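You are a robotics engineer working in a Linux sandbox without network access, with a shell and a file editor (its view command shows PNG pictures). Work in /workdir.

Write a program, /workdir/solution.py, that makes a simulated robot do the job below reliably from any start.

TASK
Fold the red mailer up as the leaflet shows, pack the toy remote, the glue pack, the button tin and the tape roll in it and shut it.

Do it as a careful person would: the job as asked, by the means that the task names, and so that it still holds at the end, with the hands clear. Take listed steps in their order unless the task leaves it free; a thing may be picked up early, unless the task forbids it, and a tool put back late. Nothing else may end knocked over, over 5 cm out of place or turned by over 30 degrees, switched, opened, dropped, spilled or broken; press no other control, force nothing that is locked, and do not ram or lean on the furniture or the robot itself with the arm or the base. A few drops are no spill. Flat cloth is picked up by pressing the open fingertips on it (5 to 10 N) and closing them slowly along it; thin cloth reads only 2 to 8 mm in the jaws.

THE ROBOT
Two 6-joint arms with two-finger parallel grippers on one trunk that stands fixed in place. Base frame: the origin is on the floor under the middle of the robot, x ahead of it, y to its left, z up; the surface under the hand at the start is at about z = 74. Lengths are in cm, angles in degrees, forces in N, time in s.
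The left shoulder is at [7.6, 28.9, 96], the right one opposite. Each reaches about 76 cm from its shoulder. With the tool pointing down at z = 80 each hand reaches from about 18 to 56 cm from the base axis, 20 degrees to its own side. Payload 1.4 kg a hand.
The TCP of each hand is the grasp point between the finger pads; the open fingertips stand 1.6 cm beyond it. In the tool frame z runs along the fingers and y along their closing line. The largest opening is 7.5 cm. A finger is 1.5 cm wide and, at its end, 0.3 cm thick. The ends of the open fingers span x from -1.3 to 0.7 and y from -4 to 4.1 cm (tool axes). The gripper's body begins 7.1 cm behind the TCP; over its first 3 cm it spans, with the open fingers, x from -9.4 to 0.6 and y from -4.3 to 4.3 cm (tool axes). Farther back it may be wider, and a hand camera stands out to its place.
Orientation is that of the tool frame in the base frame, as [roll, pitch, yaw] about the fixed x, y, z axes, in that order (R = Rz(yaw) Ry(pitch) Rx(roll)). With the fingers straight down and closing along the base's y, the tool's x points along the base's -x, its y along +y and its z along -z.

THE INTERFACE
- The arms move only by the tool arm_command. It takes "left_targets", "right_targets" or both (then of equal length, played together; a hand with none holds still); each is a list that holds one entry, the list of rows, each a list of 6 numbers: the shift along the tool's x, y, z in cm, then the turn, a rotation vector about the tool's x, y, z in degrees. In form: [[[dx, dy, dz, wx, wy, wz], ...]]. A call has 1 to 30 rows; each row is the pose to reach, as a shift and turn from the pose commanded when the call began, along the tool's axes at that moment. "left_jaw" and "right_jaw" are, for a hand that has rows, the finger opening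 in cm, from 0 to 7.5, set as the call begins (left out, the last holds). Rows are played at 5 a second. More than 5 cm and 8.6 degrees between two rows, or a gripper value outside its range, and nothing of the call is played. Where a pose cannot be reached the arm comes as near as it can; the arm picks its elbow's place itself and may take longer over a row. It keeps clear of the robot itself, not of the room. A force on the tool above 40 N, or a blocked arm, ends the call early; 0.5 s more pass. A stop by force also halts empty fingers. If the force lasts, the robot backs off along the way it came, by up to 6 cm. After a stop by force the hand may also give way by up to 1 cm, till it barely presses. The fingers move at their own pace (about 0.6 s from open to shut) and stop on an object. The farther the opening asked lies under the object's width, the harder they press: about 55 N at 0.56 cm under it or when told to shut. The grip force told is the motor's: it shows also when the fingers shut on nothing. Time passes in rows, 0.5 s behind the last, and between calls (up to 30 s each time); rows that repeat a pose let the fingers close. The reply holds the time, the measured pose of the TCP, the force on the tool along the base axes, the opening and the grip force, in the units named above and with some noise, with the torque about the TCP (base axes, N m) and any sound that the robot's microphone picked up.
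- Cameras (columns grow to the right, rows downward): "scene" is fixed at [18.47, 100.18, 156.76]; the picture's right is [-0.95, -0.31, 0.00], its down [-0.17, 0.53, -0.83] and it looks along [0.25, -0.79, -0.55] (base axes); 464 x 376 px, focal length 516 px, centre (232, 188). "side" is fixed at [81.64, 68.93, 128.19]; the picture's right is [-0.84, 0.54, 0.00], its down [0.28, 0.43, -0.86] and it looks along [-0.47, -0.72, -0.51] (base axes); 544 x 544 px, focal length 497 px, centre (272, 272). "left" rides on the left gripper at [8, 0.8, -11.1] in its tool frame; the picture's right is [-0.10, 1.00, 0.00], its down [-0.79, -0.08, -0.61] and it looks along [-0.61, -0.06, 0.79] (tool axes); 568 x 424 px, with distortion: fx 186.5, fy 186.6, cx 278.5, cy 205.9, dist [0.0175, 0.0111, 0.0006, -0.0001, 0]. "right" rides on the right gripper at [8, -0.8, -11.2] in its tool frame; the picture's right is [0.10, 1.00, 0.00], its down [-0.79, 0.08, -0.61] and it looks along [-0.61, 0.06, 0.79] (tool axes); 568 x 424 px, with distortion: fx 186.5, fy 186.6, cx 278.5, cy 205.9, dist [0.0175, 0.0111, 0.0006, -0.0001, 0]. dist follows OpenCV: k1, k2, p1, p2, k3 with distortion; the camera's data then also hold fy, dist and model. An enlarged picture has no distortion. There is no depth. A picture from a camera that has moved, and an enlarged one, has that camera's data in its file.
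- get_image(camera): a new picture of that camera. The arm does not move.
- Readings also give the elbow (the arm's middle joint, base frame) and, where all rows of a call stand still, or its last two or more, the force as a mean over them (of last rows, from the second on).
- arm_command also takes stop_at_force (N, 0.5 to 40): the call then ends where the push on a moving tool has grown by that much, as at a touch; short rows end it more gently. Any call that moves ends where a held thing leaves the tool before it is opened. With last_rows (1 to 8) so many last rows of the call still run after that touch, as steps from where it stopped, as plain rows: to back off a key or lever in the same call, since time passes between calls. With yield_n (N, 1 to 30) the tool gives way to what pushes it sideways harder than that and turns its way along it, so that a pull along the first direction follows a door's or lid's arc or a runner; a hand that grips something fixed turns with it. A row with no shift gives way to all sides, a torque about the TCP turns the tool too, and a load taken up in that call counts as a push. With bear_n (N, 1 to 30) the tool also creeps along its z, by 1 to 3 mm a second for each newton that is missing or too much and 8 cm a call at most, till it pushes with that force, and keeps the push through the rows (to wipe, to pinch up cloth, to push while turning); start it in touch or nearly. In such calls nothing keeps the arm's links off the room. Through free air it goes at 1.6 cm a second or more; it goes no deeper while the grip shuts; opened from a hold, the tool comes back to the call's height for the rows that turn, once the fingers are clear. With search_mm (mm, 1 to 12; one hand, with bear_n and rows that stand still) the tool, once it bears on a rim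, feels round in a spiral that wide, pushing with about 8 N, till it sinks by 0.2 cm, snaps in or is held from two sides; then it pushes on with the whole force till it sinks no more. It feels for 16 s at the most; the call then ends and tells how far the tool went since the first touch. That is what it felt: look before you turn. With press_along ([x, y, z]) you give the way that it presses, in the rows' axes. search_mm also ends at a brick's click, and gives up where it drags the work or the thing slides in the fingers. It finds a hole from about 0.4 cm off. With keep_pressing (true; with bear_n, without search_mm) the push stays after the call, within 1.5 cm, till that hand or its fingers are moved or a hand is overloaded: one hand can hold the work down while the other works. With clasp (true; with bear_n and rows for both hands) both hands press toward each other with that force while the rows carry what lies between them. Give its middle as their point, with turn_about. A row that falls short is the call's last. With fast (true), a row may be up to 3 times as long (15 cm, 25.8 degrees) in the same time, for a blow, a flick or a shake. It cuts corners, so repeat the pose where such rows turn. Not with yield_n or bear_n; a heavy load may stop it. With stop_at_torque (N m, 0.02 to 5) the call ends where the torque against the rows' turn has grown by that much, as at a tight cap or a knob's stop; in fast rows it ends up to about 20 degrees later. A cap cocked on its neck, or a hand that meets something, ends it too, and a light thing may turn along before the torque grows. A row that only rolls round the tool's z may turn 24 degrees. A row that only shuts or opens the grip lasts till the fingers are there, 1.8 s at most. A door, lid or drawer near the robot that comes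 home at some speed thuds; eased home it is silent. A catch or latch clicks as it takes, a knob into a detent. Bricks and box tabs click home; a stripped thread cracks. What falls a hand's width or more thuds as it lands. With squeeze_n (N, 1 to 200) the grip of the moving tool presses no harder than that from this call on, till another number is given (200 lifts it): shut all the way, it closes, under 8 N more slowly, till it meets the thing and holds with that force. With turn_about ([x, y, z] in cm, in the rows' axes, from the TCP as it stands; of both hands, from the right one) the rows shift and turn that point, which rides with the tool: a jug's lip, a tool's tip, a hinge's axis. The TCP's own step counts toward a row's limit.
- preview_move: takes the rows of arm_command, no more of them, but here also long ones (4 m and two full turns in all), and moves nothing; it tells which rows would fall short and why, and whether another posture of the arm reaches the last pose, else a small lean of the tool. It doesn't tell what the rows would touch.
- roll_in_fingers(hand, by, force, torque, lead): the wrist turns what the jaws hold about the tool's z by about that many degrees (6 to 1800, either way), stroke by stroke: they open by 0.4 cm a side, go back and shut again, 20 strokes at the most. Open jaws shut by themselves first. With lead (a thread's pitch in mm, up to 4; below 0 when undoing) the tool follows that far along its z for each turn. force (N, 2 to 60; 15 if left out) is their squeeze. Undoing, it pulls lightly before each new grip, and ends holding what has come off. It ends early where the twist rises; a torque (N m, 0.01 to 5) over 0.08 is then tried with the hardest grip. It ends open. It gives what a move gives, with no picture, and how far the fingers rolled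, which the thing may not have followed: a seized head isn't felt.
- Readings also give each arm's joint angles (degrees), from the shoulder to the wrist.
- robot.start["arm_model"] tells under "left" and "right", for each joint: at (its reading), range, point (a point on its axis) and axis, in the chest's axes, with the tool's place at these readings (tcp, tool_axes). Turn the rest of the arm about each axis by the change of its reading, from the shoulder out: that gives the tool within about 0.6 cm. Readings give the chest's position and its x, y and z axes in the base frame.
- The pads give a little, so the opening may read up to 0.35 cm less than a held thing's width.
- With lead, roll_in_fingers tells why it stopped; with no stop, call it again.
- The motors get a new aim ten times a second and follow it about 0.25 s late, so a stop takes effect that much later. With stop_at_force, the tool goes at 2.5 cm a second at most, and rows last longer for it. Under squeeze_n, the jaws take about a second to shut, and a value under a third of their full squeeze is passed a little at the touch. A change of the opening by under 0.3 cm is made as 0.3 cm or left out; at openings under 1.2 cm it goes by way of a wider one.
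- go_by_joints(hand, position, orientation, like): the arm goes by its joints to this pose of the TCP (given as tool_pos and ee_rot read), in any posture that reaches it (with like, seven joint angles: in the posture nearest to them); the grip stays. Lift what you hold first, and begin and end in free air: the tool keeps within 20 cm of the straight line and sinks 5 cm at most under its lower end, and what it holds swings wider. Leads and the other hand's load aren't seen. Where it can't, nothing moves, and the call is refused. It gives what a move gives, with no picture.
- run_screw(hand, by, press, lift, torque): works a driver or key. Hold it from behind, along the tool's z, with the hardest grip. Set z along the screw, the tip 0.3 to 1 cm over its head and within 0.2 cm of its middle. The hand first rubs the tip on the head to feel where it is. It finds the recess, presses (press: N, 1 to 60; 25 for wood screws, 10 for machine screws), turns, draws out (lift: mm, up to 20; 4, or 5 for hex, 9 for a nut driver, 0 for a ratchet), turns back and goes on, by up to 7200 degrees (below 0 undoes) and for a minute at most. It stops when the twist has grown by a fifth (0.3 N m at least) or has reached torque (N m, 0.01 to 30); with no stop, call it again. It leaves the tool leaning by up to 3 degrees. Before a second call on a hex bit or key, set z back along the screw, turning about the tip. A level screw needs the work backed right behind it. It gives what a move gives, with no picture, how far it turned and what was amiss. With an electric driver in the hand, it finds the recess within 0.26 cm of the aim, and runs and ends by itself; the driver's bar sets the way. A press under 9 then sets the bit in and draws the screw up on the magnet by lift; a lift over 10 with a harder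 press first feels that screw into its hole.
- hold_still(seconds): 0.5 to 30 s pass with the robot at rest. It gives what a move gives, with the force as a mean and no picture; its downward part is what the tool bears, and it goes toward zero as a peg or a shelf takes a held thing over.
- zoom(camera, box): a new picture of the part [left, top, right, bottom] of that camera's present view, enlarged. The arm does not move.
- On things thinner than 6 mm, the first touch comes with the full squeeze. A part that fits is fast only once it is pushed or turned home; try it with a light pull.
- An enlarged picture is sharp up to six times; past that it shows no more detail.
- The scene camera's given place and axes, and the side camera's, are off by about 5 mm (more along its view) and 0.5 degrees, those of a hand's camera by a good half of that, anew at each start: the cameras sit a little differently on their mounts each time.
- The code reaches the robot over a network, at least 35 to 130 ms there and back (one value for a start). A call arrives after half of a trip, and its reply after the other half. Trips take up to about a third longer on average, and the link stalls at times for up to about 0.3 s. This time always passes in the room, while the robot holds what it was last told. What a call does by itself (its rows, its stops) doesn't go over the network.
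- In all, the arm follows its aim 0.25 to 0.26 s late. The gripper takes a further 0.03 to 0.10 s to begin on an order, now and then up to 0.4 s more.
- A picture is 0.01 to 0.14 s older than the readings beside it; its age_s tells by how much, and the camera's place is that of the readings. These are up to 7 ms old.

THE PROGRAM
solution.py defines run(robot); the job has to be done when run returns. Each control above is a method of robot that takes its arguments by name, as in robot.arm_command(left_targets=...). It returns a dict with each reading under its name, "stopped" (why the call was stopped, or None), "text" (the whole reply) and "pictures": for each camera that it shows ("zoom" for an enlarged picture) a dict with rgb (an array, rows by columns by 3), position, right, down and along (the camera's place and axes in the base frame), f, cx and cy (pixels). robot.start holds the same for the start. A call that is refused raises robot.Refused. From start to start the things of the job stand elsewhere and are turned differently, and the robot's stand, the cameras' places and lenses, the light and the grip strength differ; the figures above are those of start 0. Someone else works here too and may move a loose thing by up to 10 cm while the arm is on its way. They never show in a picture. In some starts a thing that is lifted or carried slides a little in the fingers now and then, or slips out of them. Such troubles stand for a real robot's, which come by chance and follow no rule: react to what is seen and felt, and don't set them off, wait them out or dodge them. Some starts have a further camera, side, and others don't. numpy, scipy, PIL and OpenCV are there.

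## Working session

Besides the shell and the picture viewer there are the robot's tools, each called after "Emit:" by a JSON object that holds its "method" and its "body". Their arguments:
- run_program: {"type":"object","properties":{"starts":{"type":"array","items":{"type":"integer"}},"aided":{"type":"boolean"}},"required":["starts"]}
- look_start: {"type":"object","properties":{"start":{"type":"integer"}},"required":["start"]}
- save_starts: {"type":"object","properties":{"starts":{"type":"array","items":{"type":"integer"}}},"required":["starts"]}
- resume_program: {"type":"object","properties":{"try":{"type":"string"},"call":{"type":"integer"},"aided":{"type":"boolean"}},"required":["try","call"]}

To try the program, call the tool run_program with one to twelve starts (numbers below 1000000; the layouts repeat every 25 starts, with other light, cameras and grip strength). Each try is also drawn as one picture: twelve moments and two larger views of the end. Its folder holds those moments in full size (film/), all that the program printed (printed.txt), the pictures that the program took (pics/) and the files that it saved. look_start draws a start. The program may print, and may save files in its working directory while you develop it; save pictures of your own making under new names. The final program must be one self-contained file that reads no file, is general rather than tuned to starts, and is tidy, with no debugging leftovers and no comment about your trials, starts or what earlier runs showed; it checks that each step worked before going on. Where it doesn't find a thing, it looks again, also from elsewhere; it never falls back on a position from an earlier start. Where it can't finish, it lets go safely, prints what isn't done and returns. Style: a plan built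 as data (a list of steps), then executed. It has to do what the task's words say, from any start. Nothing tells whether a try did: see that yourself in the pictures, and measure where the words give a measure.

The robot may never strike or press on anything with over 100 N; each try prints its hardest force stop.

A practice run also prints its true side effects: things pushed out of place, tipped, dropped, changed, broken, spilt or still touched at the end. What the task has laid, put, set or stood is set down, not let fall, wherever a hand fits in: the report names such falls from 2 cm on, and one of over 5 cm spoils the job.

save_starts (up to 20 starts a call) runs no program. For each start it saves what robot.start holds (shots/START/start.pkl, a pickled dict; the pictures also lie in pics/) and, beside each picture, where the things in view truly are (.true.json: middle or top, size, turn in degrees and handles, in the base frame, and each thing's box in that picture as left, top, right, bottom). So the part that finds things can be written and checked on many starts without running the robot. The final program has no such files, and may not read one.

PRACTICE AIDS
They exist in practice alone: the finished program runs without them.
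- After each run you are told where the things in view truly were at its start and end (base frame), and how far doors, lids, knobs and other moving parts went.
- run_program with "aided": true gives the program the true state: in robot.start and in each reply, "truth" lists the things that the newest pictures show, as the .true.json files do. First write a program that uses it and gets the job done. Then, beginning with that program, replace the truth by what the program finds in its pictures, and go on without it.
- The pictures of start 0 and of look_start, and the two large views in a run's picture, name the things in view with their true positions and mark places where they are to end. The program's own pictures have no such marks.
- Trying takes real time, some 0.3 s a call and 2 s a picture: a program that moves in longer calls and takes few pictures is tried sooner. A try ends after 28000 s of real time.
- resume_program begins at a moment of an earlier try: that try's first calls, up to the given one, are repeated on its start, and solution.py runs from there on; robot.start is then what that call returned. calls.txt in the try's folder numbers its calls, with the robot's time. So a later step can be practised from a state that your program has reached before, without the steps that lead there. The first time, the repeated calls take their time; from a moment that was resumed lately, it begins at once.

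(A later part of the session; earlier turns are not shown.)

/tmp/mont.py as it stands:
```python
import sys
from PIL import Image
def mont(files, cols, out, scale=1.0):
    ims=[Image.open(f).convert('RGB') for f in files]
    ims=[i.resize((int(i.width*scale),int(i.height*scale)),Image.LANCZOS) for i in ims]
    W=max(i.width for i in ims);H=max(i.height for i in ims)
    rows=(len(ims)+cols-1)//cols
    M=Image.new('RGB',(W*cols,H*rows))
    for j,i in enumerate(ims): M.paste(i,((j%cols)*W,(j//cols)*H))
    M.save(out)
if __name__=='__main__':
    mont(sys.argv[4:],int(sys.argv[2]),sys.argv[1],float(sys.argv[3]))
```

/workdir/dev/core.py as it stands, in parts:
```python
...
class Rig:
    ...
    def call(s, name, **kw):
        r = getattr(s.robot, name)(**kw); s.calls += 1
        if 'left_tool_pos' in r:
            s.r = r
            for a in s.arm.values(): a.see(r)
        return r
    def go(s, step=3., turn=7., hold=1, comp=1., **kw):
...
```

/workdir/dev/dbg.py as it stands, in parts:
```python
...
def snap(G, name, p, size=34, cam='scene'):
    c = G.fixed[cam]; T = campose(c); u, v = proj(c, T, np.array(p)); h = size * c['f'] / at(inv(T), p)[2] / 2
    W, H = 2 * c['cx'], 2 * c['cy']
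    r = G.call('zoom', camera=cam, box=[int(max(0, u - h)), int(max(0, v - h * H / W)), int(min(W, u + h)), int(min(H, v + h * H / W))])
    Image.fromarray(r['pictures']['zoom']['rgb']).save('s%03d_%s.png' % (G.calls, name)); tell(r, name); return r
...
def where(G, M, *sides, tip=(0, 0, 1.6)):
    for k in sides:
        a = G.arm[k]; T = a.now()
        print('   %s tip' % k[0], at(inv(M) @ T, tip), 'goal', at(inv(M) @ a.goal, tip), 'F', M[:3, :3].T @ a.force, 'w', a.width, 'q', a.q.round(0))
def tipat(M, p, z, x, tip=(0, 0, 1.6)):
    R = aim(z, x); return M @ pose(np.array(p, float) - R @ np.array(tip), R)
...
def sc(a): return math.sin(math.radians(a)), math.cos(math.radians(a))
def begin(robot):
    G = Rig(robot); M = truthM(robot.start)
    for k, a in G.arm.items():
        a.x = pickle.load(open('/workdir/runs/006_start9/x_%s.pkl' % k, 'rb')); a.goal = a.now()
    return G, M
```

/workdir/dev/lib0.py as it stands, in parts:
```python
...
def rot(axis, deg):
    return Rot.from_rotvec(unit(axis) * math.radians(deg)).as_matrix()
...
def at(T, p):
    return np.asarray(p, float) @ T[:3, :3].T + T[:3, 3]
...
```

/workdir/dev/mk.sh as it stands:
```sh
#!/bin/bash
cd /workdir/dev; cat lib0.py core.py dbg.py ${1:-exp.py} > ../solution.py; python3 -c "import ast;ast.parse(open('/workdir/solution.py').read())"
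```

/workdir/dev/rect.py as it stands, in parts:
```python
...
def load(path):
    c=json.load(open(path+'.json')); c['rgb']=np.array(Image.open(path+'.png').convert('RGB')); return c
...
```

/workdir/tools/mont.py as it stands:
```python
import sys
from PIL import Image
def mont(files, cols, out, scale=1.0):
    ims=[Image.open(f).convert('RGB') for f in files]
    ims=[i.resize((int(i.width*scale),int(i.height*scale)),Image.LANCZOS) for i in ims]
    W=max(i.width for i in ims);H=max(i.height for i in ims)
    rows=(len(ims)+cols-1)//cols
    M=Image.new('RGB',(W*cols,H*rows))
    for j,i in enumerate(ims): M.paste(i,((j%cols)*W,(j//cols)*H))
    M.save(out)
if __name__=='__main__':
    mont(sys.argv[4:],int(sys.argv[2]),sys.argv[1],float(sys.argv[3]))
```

View /tmp/a.png

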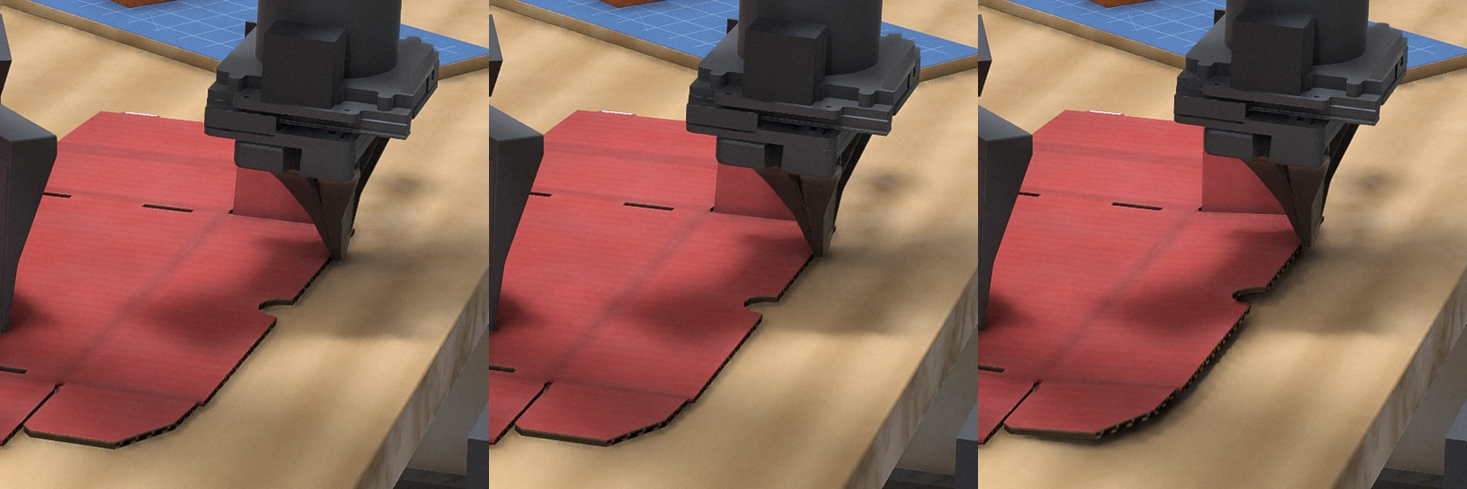

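```bash
cd /workdir; cat > dev/exp.py <<'E'
def run(robot):
    G, M = begin(robot)
    L = lambda z, v=0: tipat(M, [-13, -1 + v, z], [0, 0, -1], [0, -1, 0])
    G.go(left=L(8)); G.go(left=[L(1), L(-5)], step=1)
    jaw = 4; tip = (0, -jaw / 2, 1.6)
    def R(u, z, t=15):
        s, c = sc(t); return tipat(M, [u, -7.7, z], [-s, 0, -c], [0, -1, 0], tip)
    def A(r, a, t): s, c = sc(a); return R(10.5 + r * c, 0.15 + r * s, t)
    see = lambda n: snap(G, n, at(M, [12, -6, 3]), size=24, cam='scene')
    G.go(right=[R(17, 8), R(16.5, 1.5)], right_jaw=jaw)
    G.go(right=R(16.5, -0.3), step=0.5); G.go(right=R(12.5, -0.3), step=0.5)
    G.go(right=[R(10.5 + 2.0 * sc(a)[1], 0.3 + 3.2 * sc(a)[0]) for a in (10, 20, 30, 45, 60, 75)], step=0.4)
    G.go(right=[R(15, 3), R(21, 3, 25)], step=1); see('free'); jaw = 0; tip = (0, 0, 1.6)
    G.go(right=R(18, 0.2, 25), right_jaw=0)
    T = lambda a: max(0, 25 * min(1, (120 - a) / 60))
    G.go(right=[R(14, 0.2, 25), A(3.3, 10, 25)], step=1)
    def fold(top, wait):
        G.go(right=[A(3.3, a, T(a)) for a in np.linspace(10, top, 8)], step=1.5); where(G, M, 'right', tip=tip)
        while wait > 0: G.call('hold_still', seconds=min(30, wait)); wait -= 30
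        see('at%d' % top)
        G.go(right=[A(3.3, a, T(a)) for a in np.linspace(top, 10, 8)], step=1.5); see('free')
    for top, wait in ((120, 0), (120, 0), (120, 0), (120, 10), (120, 30), (120, 90), (165, 0), (200, 0), (200, 30)):
        print('wait', wait); fold(top, wait)
    G.call('hold_still', seconds=30); see('rested')
E
bash dev/mk.sh; cd dev; python3 dry.py 9 | grep -E "IK|Error|Trace"
```

```text
(no output)
```

Emit:
{"method": "run_program", "body": {"starts": [9], "aided": true}}

```text
start 9: the program ran to its end; ended at 269 s after 54 calls; force stops 0; side effects: mailer is still touched; mailer left roll is still touched; picture: runs/016_start9/film.png
truly, at the start (base frame, cm): red mailer middle [42.2, 4.6, 74.1], turned -92.0 degrees; toy remote middle [46.3, 36.3, 75.7], turned -5.0 degrees; red mailer inside top [42.6, 4.6, 74.3], turned -92.0 degrees; glue pack middle [49.2, -38.2, 75.8], turned -130.0 degrees; button tin middle [39.8, -32.4, 75.8], turned -122.0 degrees; tape roll middle [33.4, 37.8, 75.7], turned 83.0 degrees; red mailer right front ear middle [33.6, -8.0, 74.1], turned to -0.0 degrees (shut 90.0, open 0.0); red mailer right wall top middle [41.7, -12.4, 74.1], turned to 0.0 degrees (shut 90.0, open 0.0); red mailer right outer wall middle [41.8, -9.2, 74.1], turned to -0.0 degrees (shut 90.0, open 0.0); red mailer right inner wall middle [41.5, -15.6, 74.1], turned to 0.0 degrees (shut 90.0, open 0.0); red mailer left front ear middle [34.5, 17.7, 74.1], turned to -0.0 degrees (shut 90.0, open 0.0); red mailer front wall middle [34.0, 4.9, 74.1], turned to -0.0 degrees (shut 90.0, open 0.0); red mailer right back ear middle [50.0, -8.6, 74.1], turned to 0.0 degrees (shut 90.0, open 0.0); red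 mailer left outer wall middle [42.7, 18.3, 74.1], turned to -0.0 degrees (shut 90.0, open 0.0); red mailer left wall top middle [42.8, 21.6, 74.1], turned to 0.0 degrees (shut 90.0, open 0.0); red mailer left inner wall middle [42.9, 24.7, 74.1], turned to 0.0 degrees (shut 90.0, open 0.0)
truly, at the end (base frame, cm): red mailer middle [42.2, 4.6, 74.1], turned -92.0 degrees; toy remote middle [46.3, 36.3, 75.7], turned -5.0 degrees; red mailer inside top [42.6, 4.6, 74.3], turned -92.0 degrees; glue pack middle [49.2, -38.2, 75.8], turned -130.0 degrees; button tin middle [39.8, -32.4, 75.8], turned -122.0 degrees; tape roll middle [33.4, 37.8, 75.7], turned 83.0 degrees; red mailer left outer wall middle [42.7, 18.3, 74.1], turned to -0.0 degrees (shut 90.0, open 0.0); red mailer left wall top middle [42.8, 21.6, 74.1], turned to -0.0 degrees (shut 90.0, open 0.0); red mailer right front ear middle [33.7, -5.1, 76.5], turned to 103.7 degrees (shut 90.0, open 0.0); red mailer left front ear middle [34.5, 17.7, 74.2], turned to 0.0 degrees (shut 90.0, open 0.0); red mailer left inner wall middle [43.0, 24.7, 74.1], turned to 0.1 degrees (shut 90.0, open 0.0); red mailer right outer wall middle [41.8, -9.2, 74.2], turned to -0.0 degrees (shut 90.0, open 0.0); red mailer right wall top middle [41.7, -12.4, 74.2], turned to -0.0 degrees (shut 90.0, open 0.0); red mailer right inner wall middle [41.5, -15.6, 74.2], turned to 0.0 degrees (shut 90.0, open 0.0); red mailer left back ear middle [50.9, 17.1, 74.1], turned to 0.0 degrees (shut 90.0, open 0.0); red mailer front wall middle [34.0, 4.9, 74.1], turned to 0.0 degrees (shut 90.0, open 0.0)
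truly, parts that move: red mailer right front ear turns from 90 (shut) to 0 (open) degrees: -0 at the start, -0 to 172 on the way, 103.7 at the end; red mailer right wall top turns from 90 (shut) to 0 (open) degrees: 0 at the start, 0 to 0 on the way, -0 at the end; red mailer right outer wall turns from 90 (shut) to 0 (open) degrees: -0 at the start, -0 to -0 on the way, -0 at the end; red mailer right inner wall turns from 90 (shut) to 0 (open) degrees: 0 at the start, 0 to 0 on the way, 0 at the end; red mailer left front ear turns from 90 (shut) to 0 (open) degrees: -0 at the start, -0 to -0 on the way, 0 at the end; red mailer front wall turns from 90 (shut) to 0 (open) degrees: -0 at the start, -0 to -0 on the way, 0 at the end; red mailer right back ear turns from 90 (shut) to 0 (open) degrees: 0 at the start, 0 to 0 on the way, 0 at the end; red mailer left outer wall turns from 90 (shut) to 0 (open) degrees: -0 at the start, -0 to -0 on the way, -0 at the end
  [free] RFE=13 [([42.2, 4.6, 74.2], -92.0, 0)]
wait 0
   r tip [ 8.86 -7.61  3.11] goal [ 8.85 -7.7   3.01] F [ 4.56 -4.44  0.6 ] w 0.0 q [38. 42. 92. 46. 89. 41.]
  [at120] RFE=116 [([42.2, 4.6, 74.2], -92.0, 0)]
  [free] RFE=62 [([42.2, 4.6, 74.1], -92.0, 0)]
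wait 0
   r tip [ 8.97 -7.64  2.98] goal [ 8.85 -7.7   3.01] F [ 5.35 -4.32  0.6 ] w 0.0 q [38. 42. 93. 46. 89. 41.]
  [at120] RFE=116 [([42.2, 4.6, 74.2], -92.0, 0)]
  [free] RFE=63 [([42.2, 4.6, 74.1], -92.0, 0)]
wait 0
   r tip [ 8.8  -7.66  3.07] goal [ 8.85 -7.7   3.01] F [ 4.94 -4.03  2.2 ] w 0.0 q [38. 42. 92. 46. 89. 41.]
  [at120] RFE=118 [([42.2, 4.6, 74.2], -92.0, 0)]
  [free] RFE=65 [([42.2, 4.6, 74.1], -92.0, 0)]
wait 10
   r tip [ 8.84 -7.68  3.04] goal [ 8.85 -7.7   3.01] F [ 5.39 -5.32  1.  ] w 0.0 q [38. 42. 92. 46. 89. 41.]
  [at120] RFE=114 [([42.2, 4.6, 74.1], -92.0, 0)]
  [free] RFE=66 [([42.2, 4.6, 74.1], -92.0, 0)]
wait 30
   r tip [ 8.8  -7.67  3.02] goal [ 8.85 -7.7   3.01] F [ 4.54 -3.84  1.5 ] w 0.0 q [38. 42. 92. 46. 89. 41.]
  [at120] RFE=117 [([42.2, 4.6, 74.1], -92.0, 0)]
  [free] RFE=66 [([42.2, 4.6, 74.1], -92.0, 0)]
wait 90
   r tip [ 8.9  -7.61  2.97] goal [ 8.85 -7.7   3.01] F [ 4.83 -3.53  1.3 ] w 0.0 q [38. 42. 92. 46. 89. 41.]
  [at120] RFE=117 [([42.2, 4.6, 74.1], -92.0, 0)]
  [free] RFE=67 [([42.2, 4.6, 74.1], -92.0, 0)]
wait 0
   r tip [ 7.17 -7.35  1.14] goal [ 7.31 -7.7   1.  ] F [ 4.56 -1.74  2.5 ] w 0.0 q [39. 46. 89. 44. 89. 43.]
  [at165] RFE=162 [([42.2, 4.6, 74.1], -92.0, 0)]
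  [free] RFE=85 [([42.2, 4.6, 74.1], -92.0, 0)]
wait 0
   r tip [ 7.24 -7.59  0.46] goal [ 7.4  -7.7  -0.98] F [ 0.42  2.22 10.9 ] w 0.0 q [39. 47. 90. 43. 88. 43.]
  [at200] RFE=172 [([42.2, 4.6, 74.1], -92.0, 0)]
  [free] RFE=95 [([42.2, 4.6, 74.1], -92.0, 0)]
wait 30
   r tip [ 7.28 -7.47  0.46] goal [ 7.4  -7.7  -0.98] F [ 0.22  2.21 11.1 ] w 0.0 q [39. 47. 90. 43. 89. 43.]
  [at200] RFE=172 [([42.2, 4.6, 74.1], -92.0, 0)]
  [free] RFE=104 [([42.2, 4.6, 74.1], -92.0, 0)]
  [rested] RFE=104 [([42.2, 4.6, 74.1], -92.0, 0)]
```

```bash
cd /workdir; cat > dev/exp.py <<'E'
def run(robot):
    G, M = begin(robot)
    L = lambda z: tipat(M, [-7, -8.5, z], [0, 0, -1], [-1, 0, 0])
    G.go(left=L(8), left_jaw=3); G.go(left=[L(1), L(-4.5)], step=1); where(G, M, 'left')
    jaw = 4; tip = (0.6, -jaw / 2, 1.6)
    def R(u, v, z, p=30, t=15):
        Q = rot([1, 0, 0], p) @ rot([0, 1, 0], t); return tipat(M, [u, v, z], Q @ [0, 0, -1], Q @ [0, -1, 0], tip)
    def chain(a):
        an = np.radians(np.cumsum([a, 0.63 * a, 0.45 * a, 0.05 * a])); l = np.array([10.8, 5.8, 10.47, 1.4])
        return -5.4 + l @ np.cos(an), 0.15 + l @ np.sin(an), np.degrees(an[-1])
    see = lambda n: snap(G, n, at(M, [0, 8, 8]), size=60, cam='side')
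    G.go(right=[R(11, 23, 9), R(10.5, 23, 1.5)], right_jaw=jaw)
    G.go(right=R(10.5, 23, -0.3), step=0.5); where(G, M, 'right', tip=tip)
    G.go(right=R(6.7, 23, -0.3), step=0.5); where(G, M, 'right', tip=tip); see('push')
    for aa in ((1, 2, 4), (7, 10, 15), (20, 25), (30, 35), (40,)):
        G.go(right=[R(6.7, *chain(a)[:2], 30 + 0.5 * chain(a)[2]) for a in aa], step=1); where(G, M, 'right', tip=tip); see('a%d' % aa[-1])
    G.go(right=[R(6.7, *chain(a)[:2], 30 + 0.5 * chain(a)[2]) for a in (35, 30, 25, 20)], step=1.5)
    G.go(right=R(19, *chain(20)[:2], 30 + 0.5 * chain(20)[2]), step=1.5); see('free')
    G.go(left=[L(0), L(1)], step=1); G.go(left=tipat(M, [-7, -11, 10], [0, 0, -1], [-1, 0, 0]), step=1); see('let')
E
bash dev/mk.sh; cd dev; python3 dry.py 9 | grep -E "IK|Error|Trace|tip"
```

```text
   l tip [-7.28 -9.57 -5.4 ] goal [-7.  -8.5 -4.5] F [0. 0. 0.] w 3 q [ 40.  45. 112.  25.  88. -53.]
  IK right short by 1.1 [20.38 85.61 13.76 46.61 85.69 20.84]
   r tip [10.22 22.93 -1.06] goal [10.5 23.  -0.3] F [0. 0. 0.] w 4 q [21. 87. 17. 42. 86. 21.]
  IK right short by 1.5 [23.78 79.21 31.34 34.45 87.53 23.8 ]
   r tip [ 7.25 21.37  0.31] goal [ 6.7 23.  -0.3] F [0. 0. 0.] w 4 q [24. 78. 32. 34. 88. 24.]
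  IK right short by 1.4 [24.4  84.35 13.76 43.99 89.39 23.16]
   r tip [ 6.78 22.5   2.32] goal [ 6.7  22.88  3.28] F [0. 0. 0.] w 4 q [25. 83. 18. 42. 90. 22.]
  IK right short by 45.2 [ 27.11 118.     2.    88.    97.58  21.47]
   r tip [ 21.03  -3.21 -17.22] goal [ 6.7  20.46 11.51] F [0. 0. 0.] w 4 q [ 27. 106.  23.  76.  98.  21.]
  IK right short by 48.1 [ 32.04 118.     2.    88.   106.35  21.34]
   r tip [ 20.45  -2.79 -16.61] goal [ 6.7  16.07 17.87] F [0. 0. 0.] w 4 q [ 32. 106.  23.  76. 107.  21.]
  IK right short by 49.2 [ 40.09 118.     2.    88.   119.66  22.47]
   r tip [ 18.38  -2.18 -15.07] goal [ 6.7  10.07 22.56] F [0. 0. 0.] w 4 q [ 40. 106.  23.  76. 120.  23.]
  IK right short by 49.1 [ 45.61 118.     2.    88.   128.63  23.63]
   r tip [ 16.35  -1.85 -13.64] goal [ 6.7   6.66 24.15] F [0. 0. 0.] w 4 q [ 46. 106.  23.  76. 129.  24.]
  IK right short by 49.2 [ 29.24 118.     2.    88.   101.46  21.28]
  IK right short by 46.5 [ 15.44 118.     2.    88.    89.66  11.39]
```

```bash
cd /workdir; cat dev/top.py; cat dev/rect.py; python3 - <<'E'
import pickle,json,glob,numpy as np
np.set_printoptions(precision=2,suppress=True,linewidth=200)
for n in range(0,25,3):
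    s=pickle.load(open(f'shots/{n}/start.pkl','rb')); m=s['arm_model']
    print(n,s['chest position'],m['right']['point'][0],m['left']['point'][0],s['left_tool_pos'],s['right_tool_pos'],s['pictures']['scene']['position'],s['pictures']['scene']['rgb'].shape,round(s['pictures']['scene']['f']),s['pictures']['side']['position'],s['pictures']['left']['rgb'].shape)
E
```

```text
from rect import *
ims=[]
for s in range(25):
    d=pickle.load(open(f'../shots/{s}/start.pkl','rb')); c=d['pictures']['scene']
    M=pose([0,0,74],rot([0,0,1],-90)); b=(-60,60,12,92,0.32)
    im=rectify(c,campose(c),M,*b,z=0.1)
    for x in (20,40,60,80):
        y=int((92-x)/0.32); cv2.line(im,(0,y),(374,y),(0,255,255),1); cv2.putText(im,str(x),(0,y-2),0,0.35,(0,0,0),1)
    for u in (-25,0,25): cv2.line(im,(int((u+60)/0.32),0),(int((u+60)/0.32),250),(0,255,255),1)
    cv2.putText(im,str(s),(330,20),0,0.7,(255,0,255),2); ims.append(im)
Image.fromarray(np.vstack([np.hstack(ims[i:i+5]) for i in range(0,25,5)])).save('/tmp/a.png')
from lib0 import *
import json
def load(path):
    c=json.load(open(path+'.json')); c['rgb']=np.array(Image.open(path+'.png').convert('RGB')); return c
def campose(c):
    u,_,v=np.linalg.svd(np.column_stack([c['right'],c['down'],c['along']])); return pose(c['position'],u@v)
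def proj(c,T,P):
    q=at(inv(T),P); x=q[...,0]/q[...,2]; y=q[...,1]/q[...,2]
    if 'dist' in c:
        k1,k2,p1,p2,k3=c['dist']; r=x*x+y*y; g=1+k1*r+k2*r*r+k3*r**3
        x,y=x*g+2*p1*x*y+p2*(r+2*x*x),y*g+p1*(r+2*y*y)+2*p2*x*y
    return np.stack([c['cx']+c['f']*x,c['cy']+c.get('fy',c['f'])*y],-1)
def rectify(c,T,M,u0,u1,v0,v1,s,z=0.3):
    U,V=np.meshgrid(np.arange(u0,u1,s),np.arange(v1,v0,-s))
    px=proj(c,T,at(M,np.stack([U,V,0*U+z],-1))).astype(np.float32)-0.5
    return cv2.remap(c['rgb'],px[...,0],px[...,1],cv2.INTER_CUBIC)
def grid(im,u0,u1,v0,v1,s,step=2):
    im=im.copy()
    for u in np.arange(np.ceil(u0/step)*step,u1,step):
        for v in np.arange(np.ceil(v0/step)*step,v1,step):
            cv2.drawMarker(im,(int(round((u-u0)/s)),int(round((v1-v)/s))),(0,255,255),cv2.MARKER_CROSS,5,1)
        cv2.putText(im,'%d'%u,(int((u-u0)/s)-5,12),0,0.4,(0,0,0),1)
    for v in np.arange(np.ceil(v0/step)*step,v1,step): cv2.putText(im,'%d'%v,(0,int((v1-v)/s)+4),0,0.4,(0,0,0),1)
    return im
if __name__=='__main__':
    M=pose([39.1,-5.5,74.0],rot([0,0,1],-83.7))
    c=load('../runs/003_start1/pics/006_zoom'); T=campose(c)
    # refine the camera by a few hand-picked pairs later
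    b=(-26,26,-14,29,0.04)
    Image.fromarray(grid(rectify(c,T,M,*b),*b)).save('/tmp/a.png')
0 [-0.01, -0.01, 96.01] [6.0, -30.0, -4.09] [6.0, 30.0, -4.09] [32.04, 8.67, 95.32] [35.53, -25.47, 95.21] [ 18.47 100.18 156.76] (376, 464, 3) 516 [ 81.64  68.93 128.19] (424, 568, 3)
3 [-0.01, 0.0, 95.99] [6.0, -30.0, -4.09] [6.0, 30.0, -4.09] [26.43, 46.06, 100.43] [30.76, -12.72, 100.58] [ 68.54  76.04 145.25] (376, 464, 3) 343 [ -0.22 -71.14 122.85] (424, 568, 3)
6 [0.01, -0.01, 96.0] [6.0, -30.0, -4.09] [6.0, 30.0, -4.09] [34.73, 24.94, 97.72] [32.14, -7.86, 95.15] [-10.43 104.98 166.89] (376, 464, 3) 516 [ -9.18  91.23 106.16] (424, 568, 3)
9 [-0.0, -0.01, 95.99] [6.0, -30.0, -4.09] [6.0, 30.0, -4.09] [28.9, 16.9, 98.66] [31.5, -10.81, 95.12] [ 90.94  38.8  166.35] (376, 464, 3) 375 [  0.87 124.53 120.33] (424, 568, 3)
12 [0.0, 0.02, 95.99] [6.0, -30.0, -4.09] [6.0, 30.0, -4.09] [36.47, 46.15, 95.29] [31.89, -23.2, 95.13] [ 87.58  86.04 177.6 ] (376, 464, 3) 516 [  2.74  79.67 126.49] (424, 568, 3)
15 [0.0, 0.01, 96.0] [6.0, -30.0, -4.09] [6.0, 30.0, -4.09] [29.42, 15.75, 99.41] [31.03, -11.74, 95.17] [ 13.09  72.94 143.97] (376, 464, 3) 499 [-17.91 151.38 139.02] (424, 568, 3)
18 [0.01, 0.02, 96.0] [6.0, -30.0, -4.09] [6.0, 30.0, -4.09] [24.95, 47.92, 100.86] [32.2, -7.55, 95.16] [ 81.53 152.04 174.03] (376, 464, 3) 516 [ 69.53  92.38 127.2 ] (424, 568, 3)
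21 [0.0, 0.01, 95.99] [6.0, -30.0, -4.09] [6.0, 30.0, -4.09] [28.21, 18.12, 101.73] [28.09, -43.42, 94.92] [ 26.19 -52.22 166.17] (376, 464, 3) 391 [ -2.35  82.99 125.08] (424, 568, 3)
24 [-0.02, 0.0, 96.01] [6.0, -30.0, -4.09] [6.0, 30.0, -4.09] [27.76, 43.84, 97.2] [35.47, -17.09, 95.12] [ 36.81  59.77 164.19] (376, 464, 3) 376 [ -5.45 -77.48 110.93] (424, 568, 3)
```

```bash
cd /workdir/dev; python3 top.py
```

```text
(no output)
```

View /tmp/a.png

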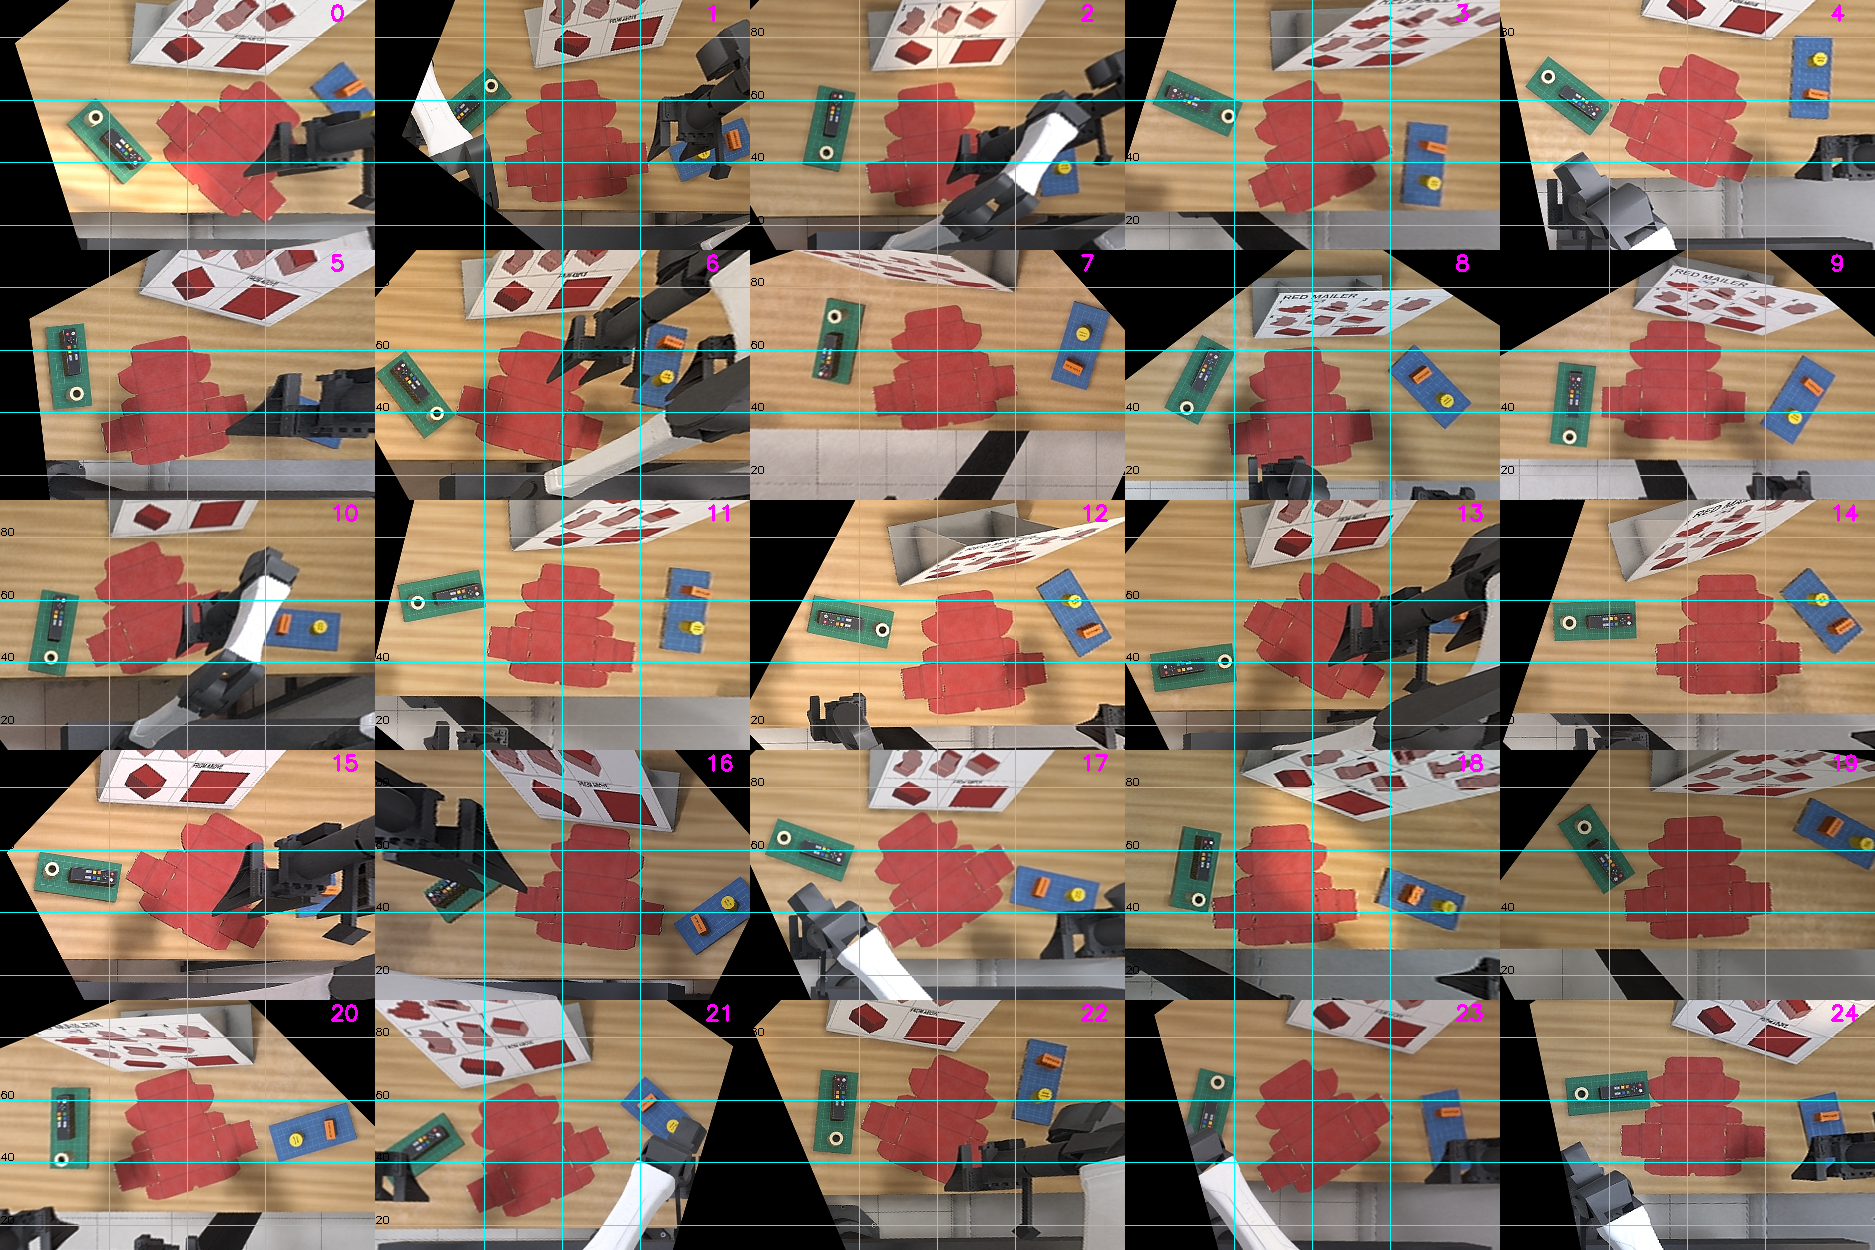

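```bash
cd /workdir; python3 tools/mont.py /tmp/a.png 3 1.0 runs/005_start1/g0.png runs/005_start1/g1.png runs/005_start1/g2.png runs/005_start1/g3.png runs/005_start1/g4.png runs/005_start1/t2.png; python3 - <<'E'
import pickle
for f in ('g0','r0'):
    d=pickle.load(open(f'/workdir/runs/005_start1/{f}.pkl','rb')); print(type(d), list(d.keys()) if isinstance(d,dict) else len(d))
E
grep -n "pkl" -B3 runs/005_start1/solution.py | tail -30
```

```text
<class 'dict'> ['stopped', 'text', '2.01 times; it has an f, cx and cy of its own', 'truth', 'pictures']
<class 'dict'> ['stopped', 'text', 't', 'left_tool_pos', 'left_ee_rot', 'left_force', 'left_mean force', 'left_moment', 'left_gripper_width', 'left_finger_force', 'left_joint angles', 'left_elbow', 'right_tool_pos', 'right_ee_rot', 'right_force', 'right_mean force', 'right_moment', 'right_gripper_width', 'right_finger_force', 'right_joint angles', 'right_elbow', 'chest position', 'chest axes', 'truth', 'pictures']
74-        z = d @ c['along']; u = c['cx'] + c['f'] * (d @ c['right']) / z; v = c['cy'] + c['f'] * (d @ c['down']) / z
75-        h = size * c['f'] / z / 2
76-        rr = robot.zoom(camera=camname, box=[int(u - h), int(v - h), int(u + h), int(v + h)])
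77:        pickle.dump({k:v for k,v in rr.items()}, open(name + '.pkl', 'wb'))
--
83-        r = go('left', pose(p, R), jaw)
84-        if k == 0: pass
85-        r = robot.hold_still(seconds=0.6); print('   still', read_pose(r,'left')[:3,3]-p, rotvec(read_pose(r,'left')[:3,:3]@R.T), r['left_force'])
86:        pickle.dump(r, open(f'r{k}.pkl', 'wb'))
```

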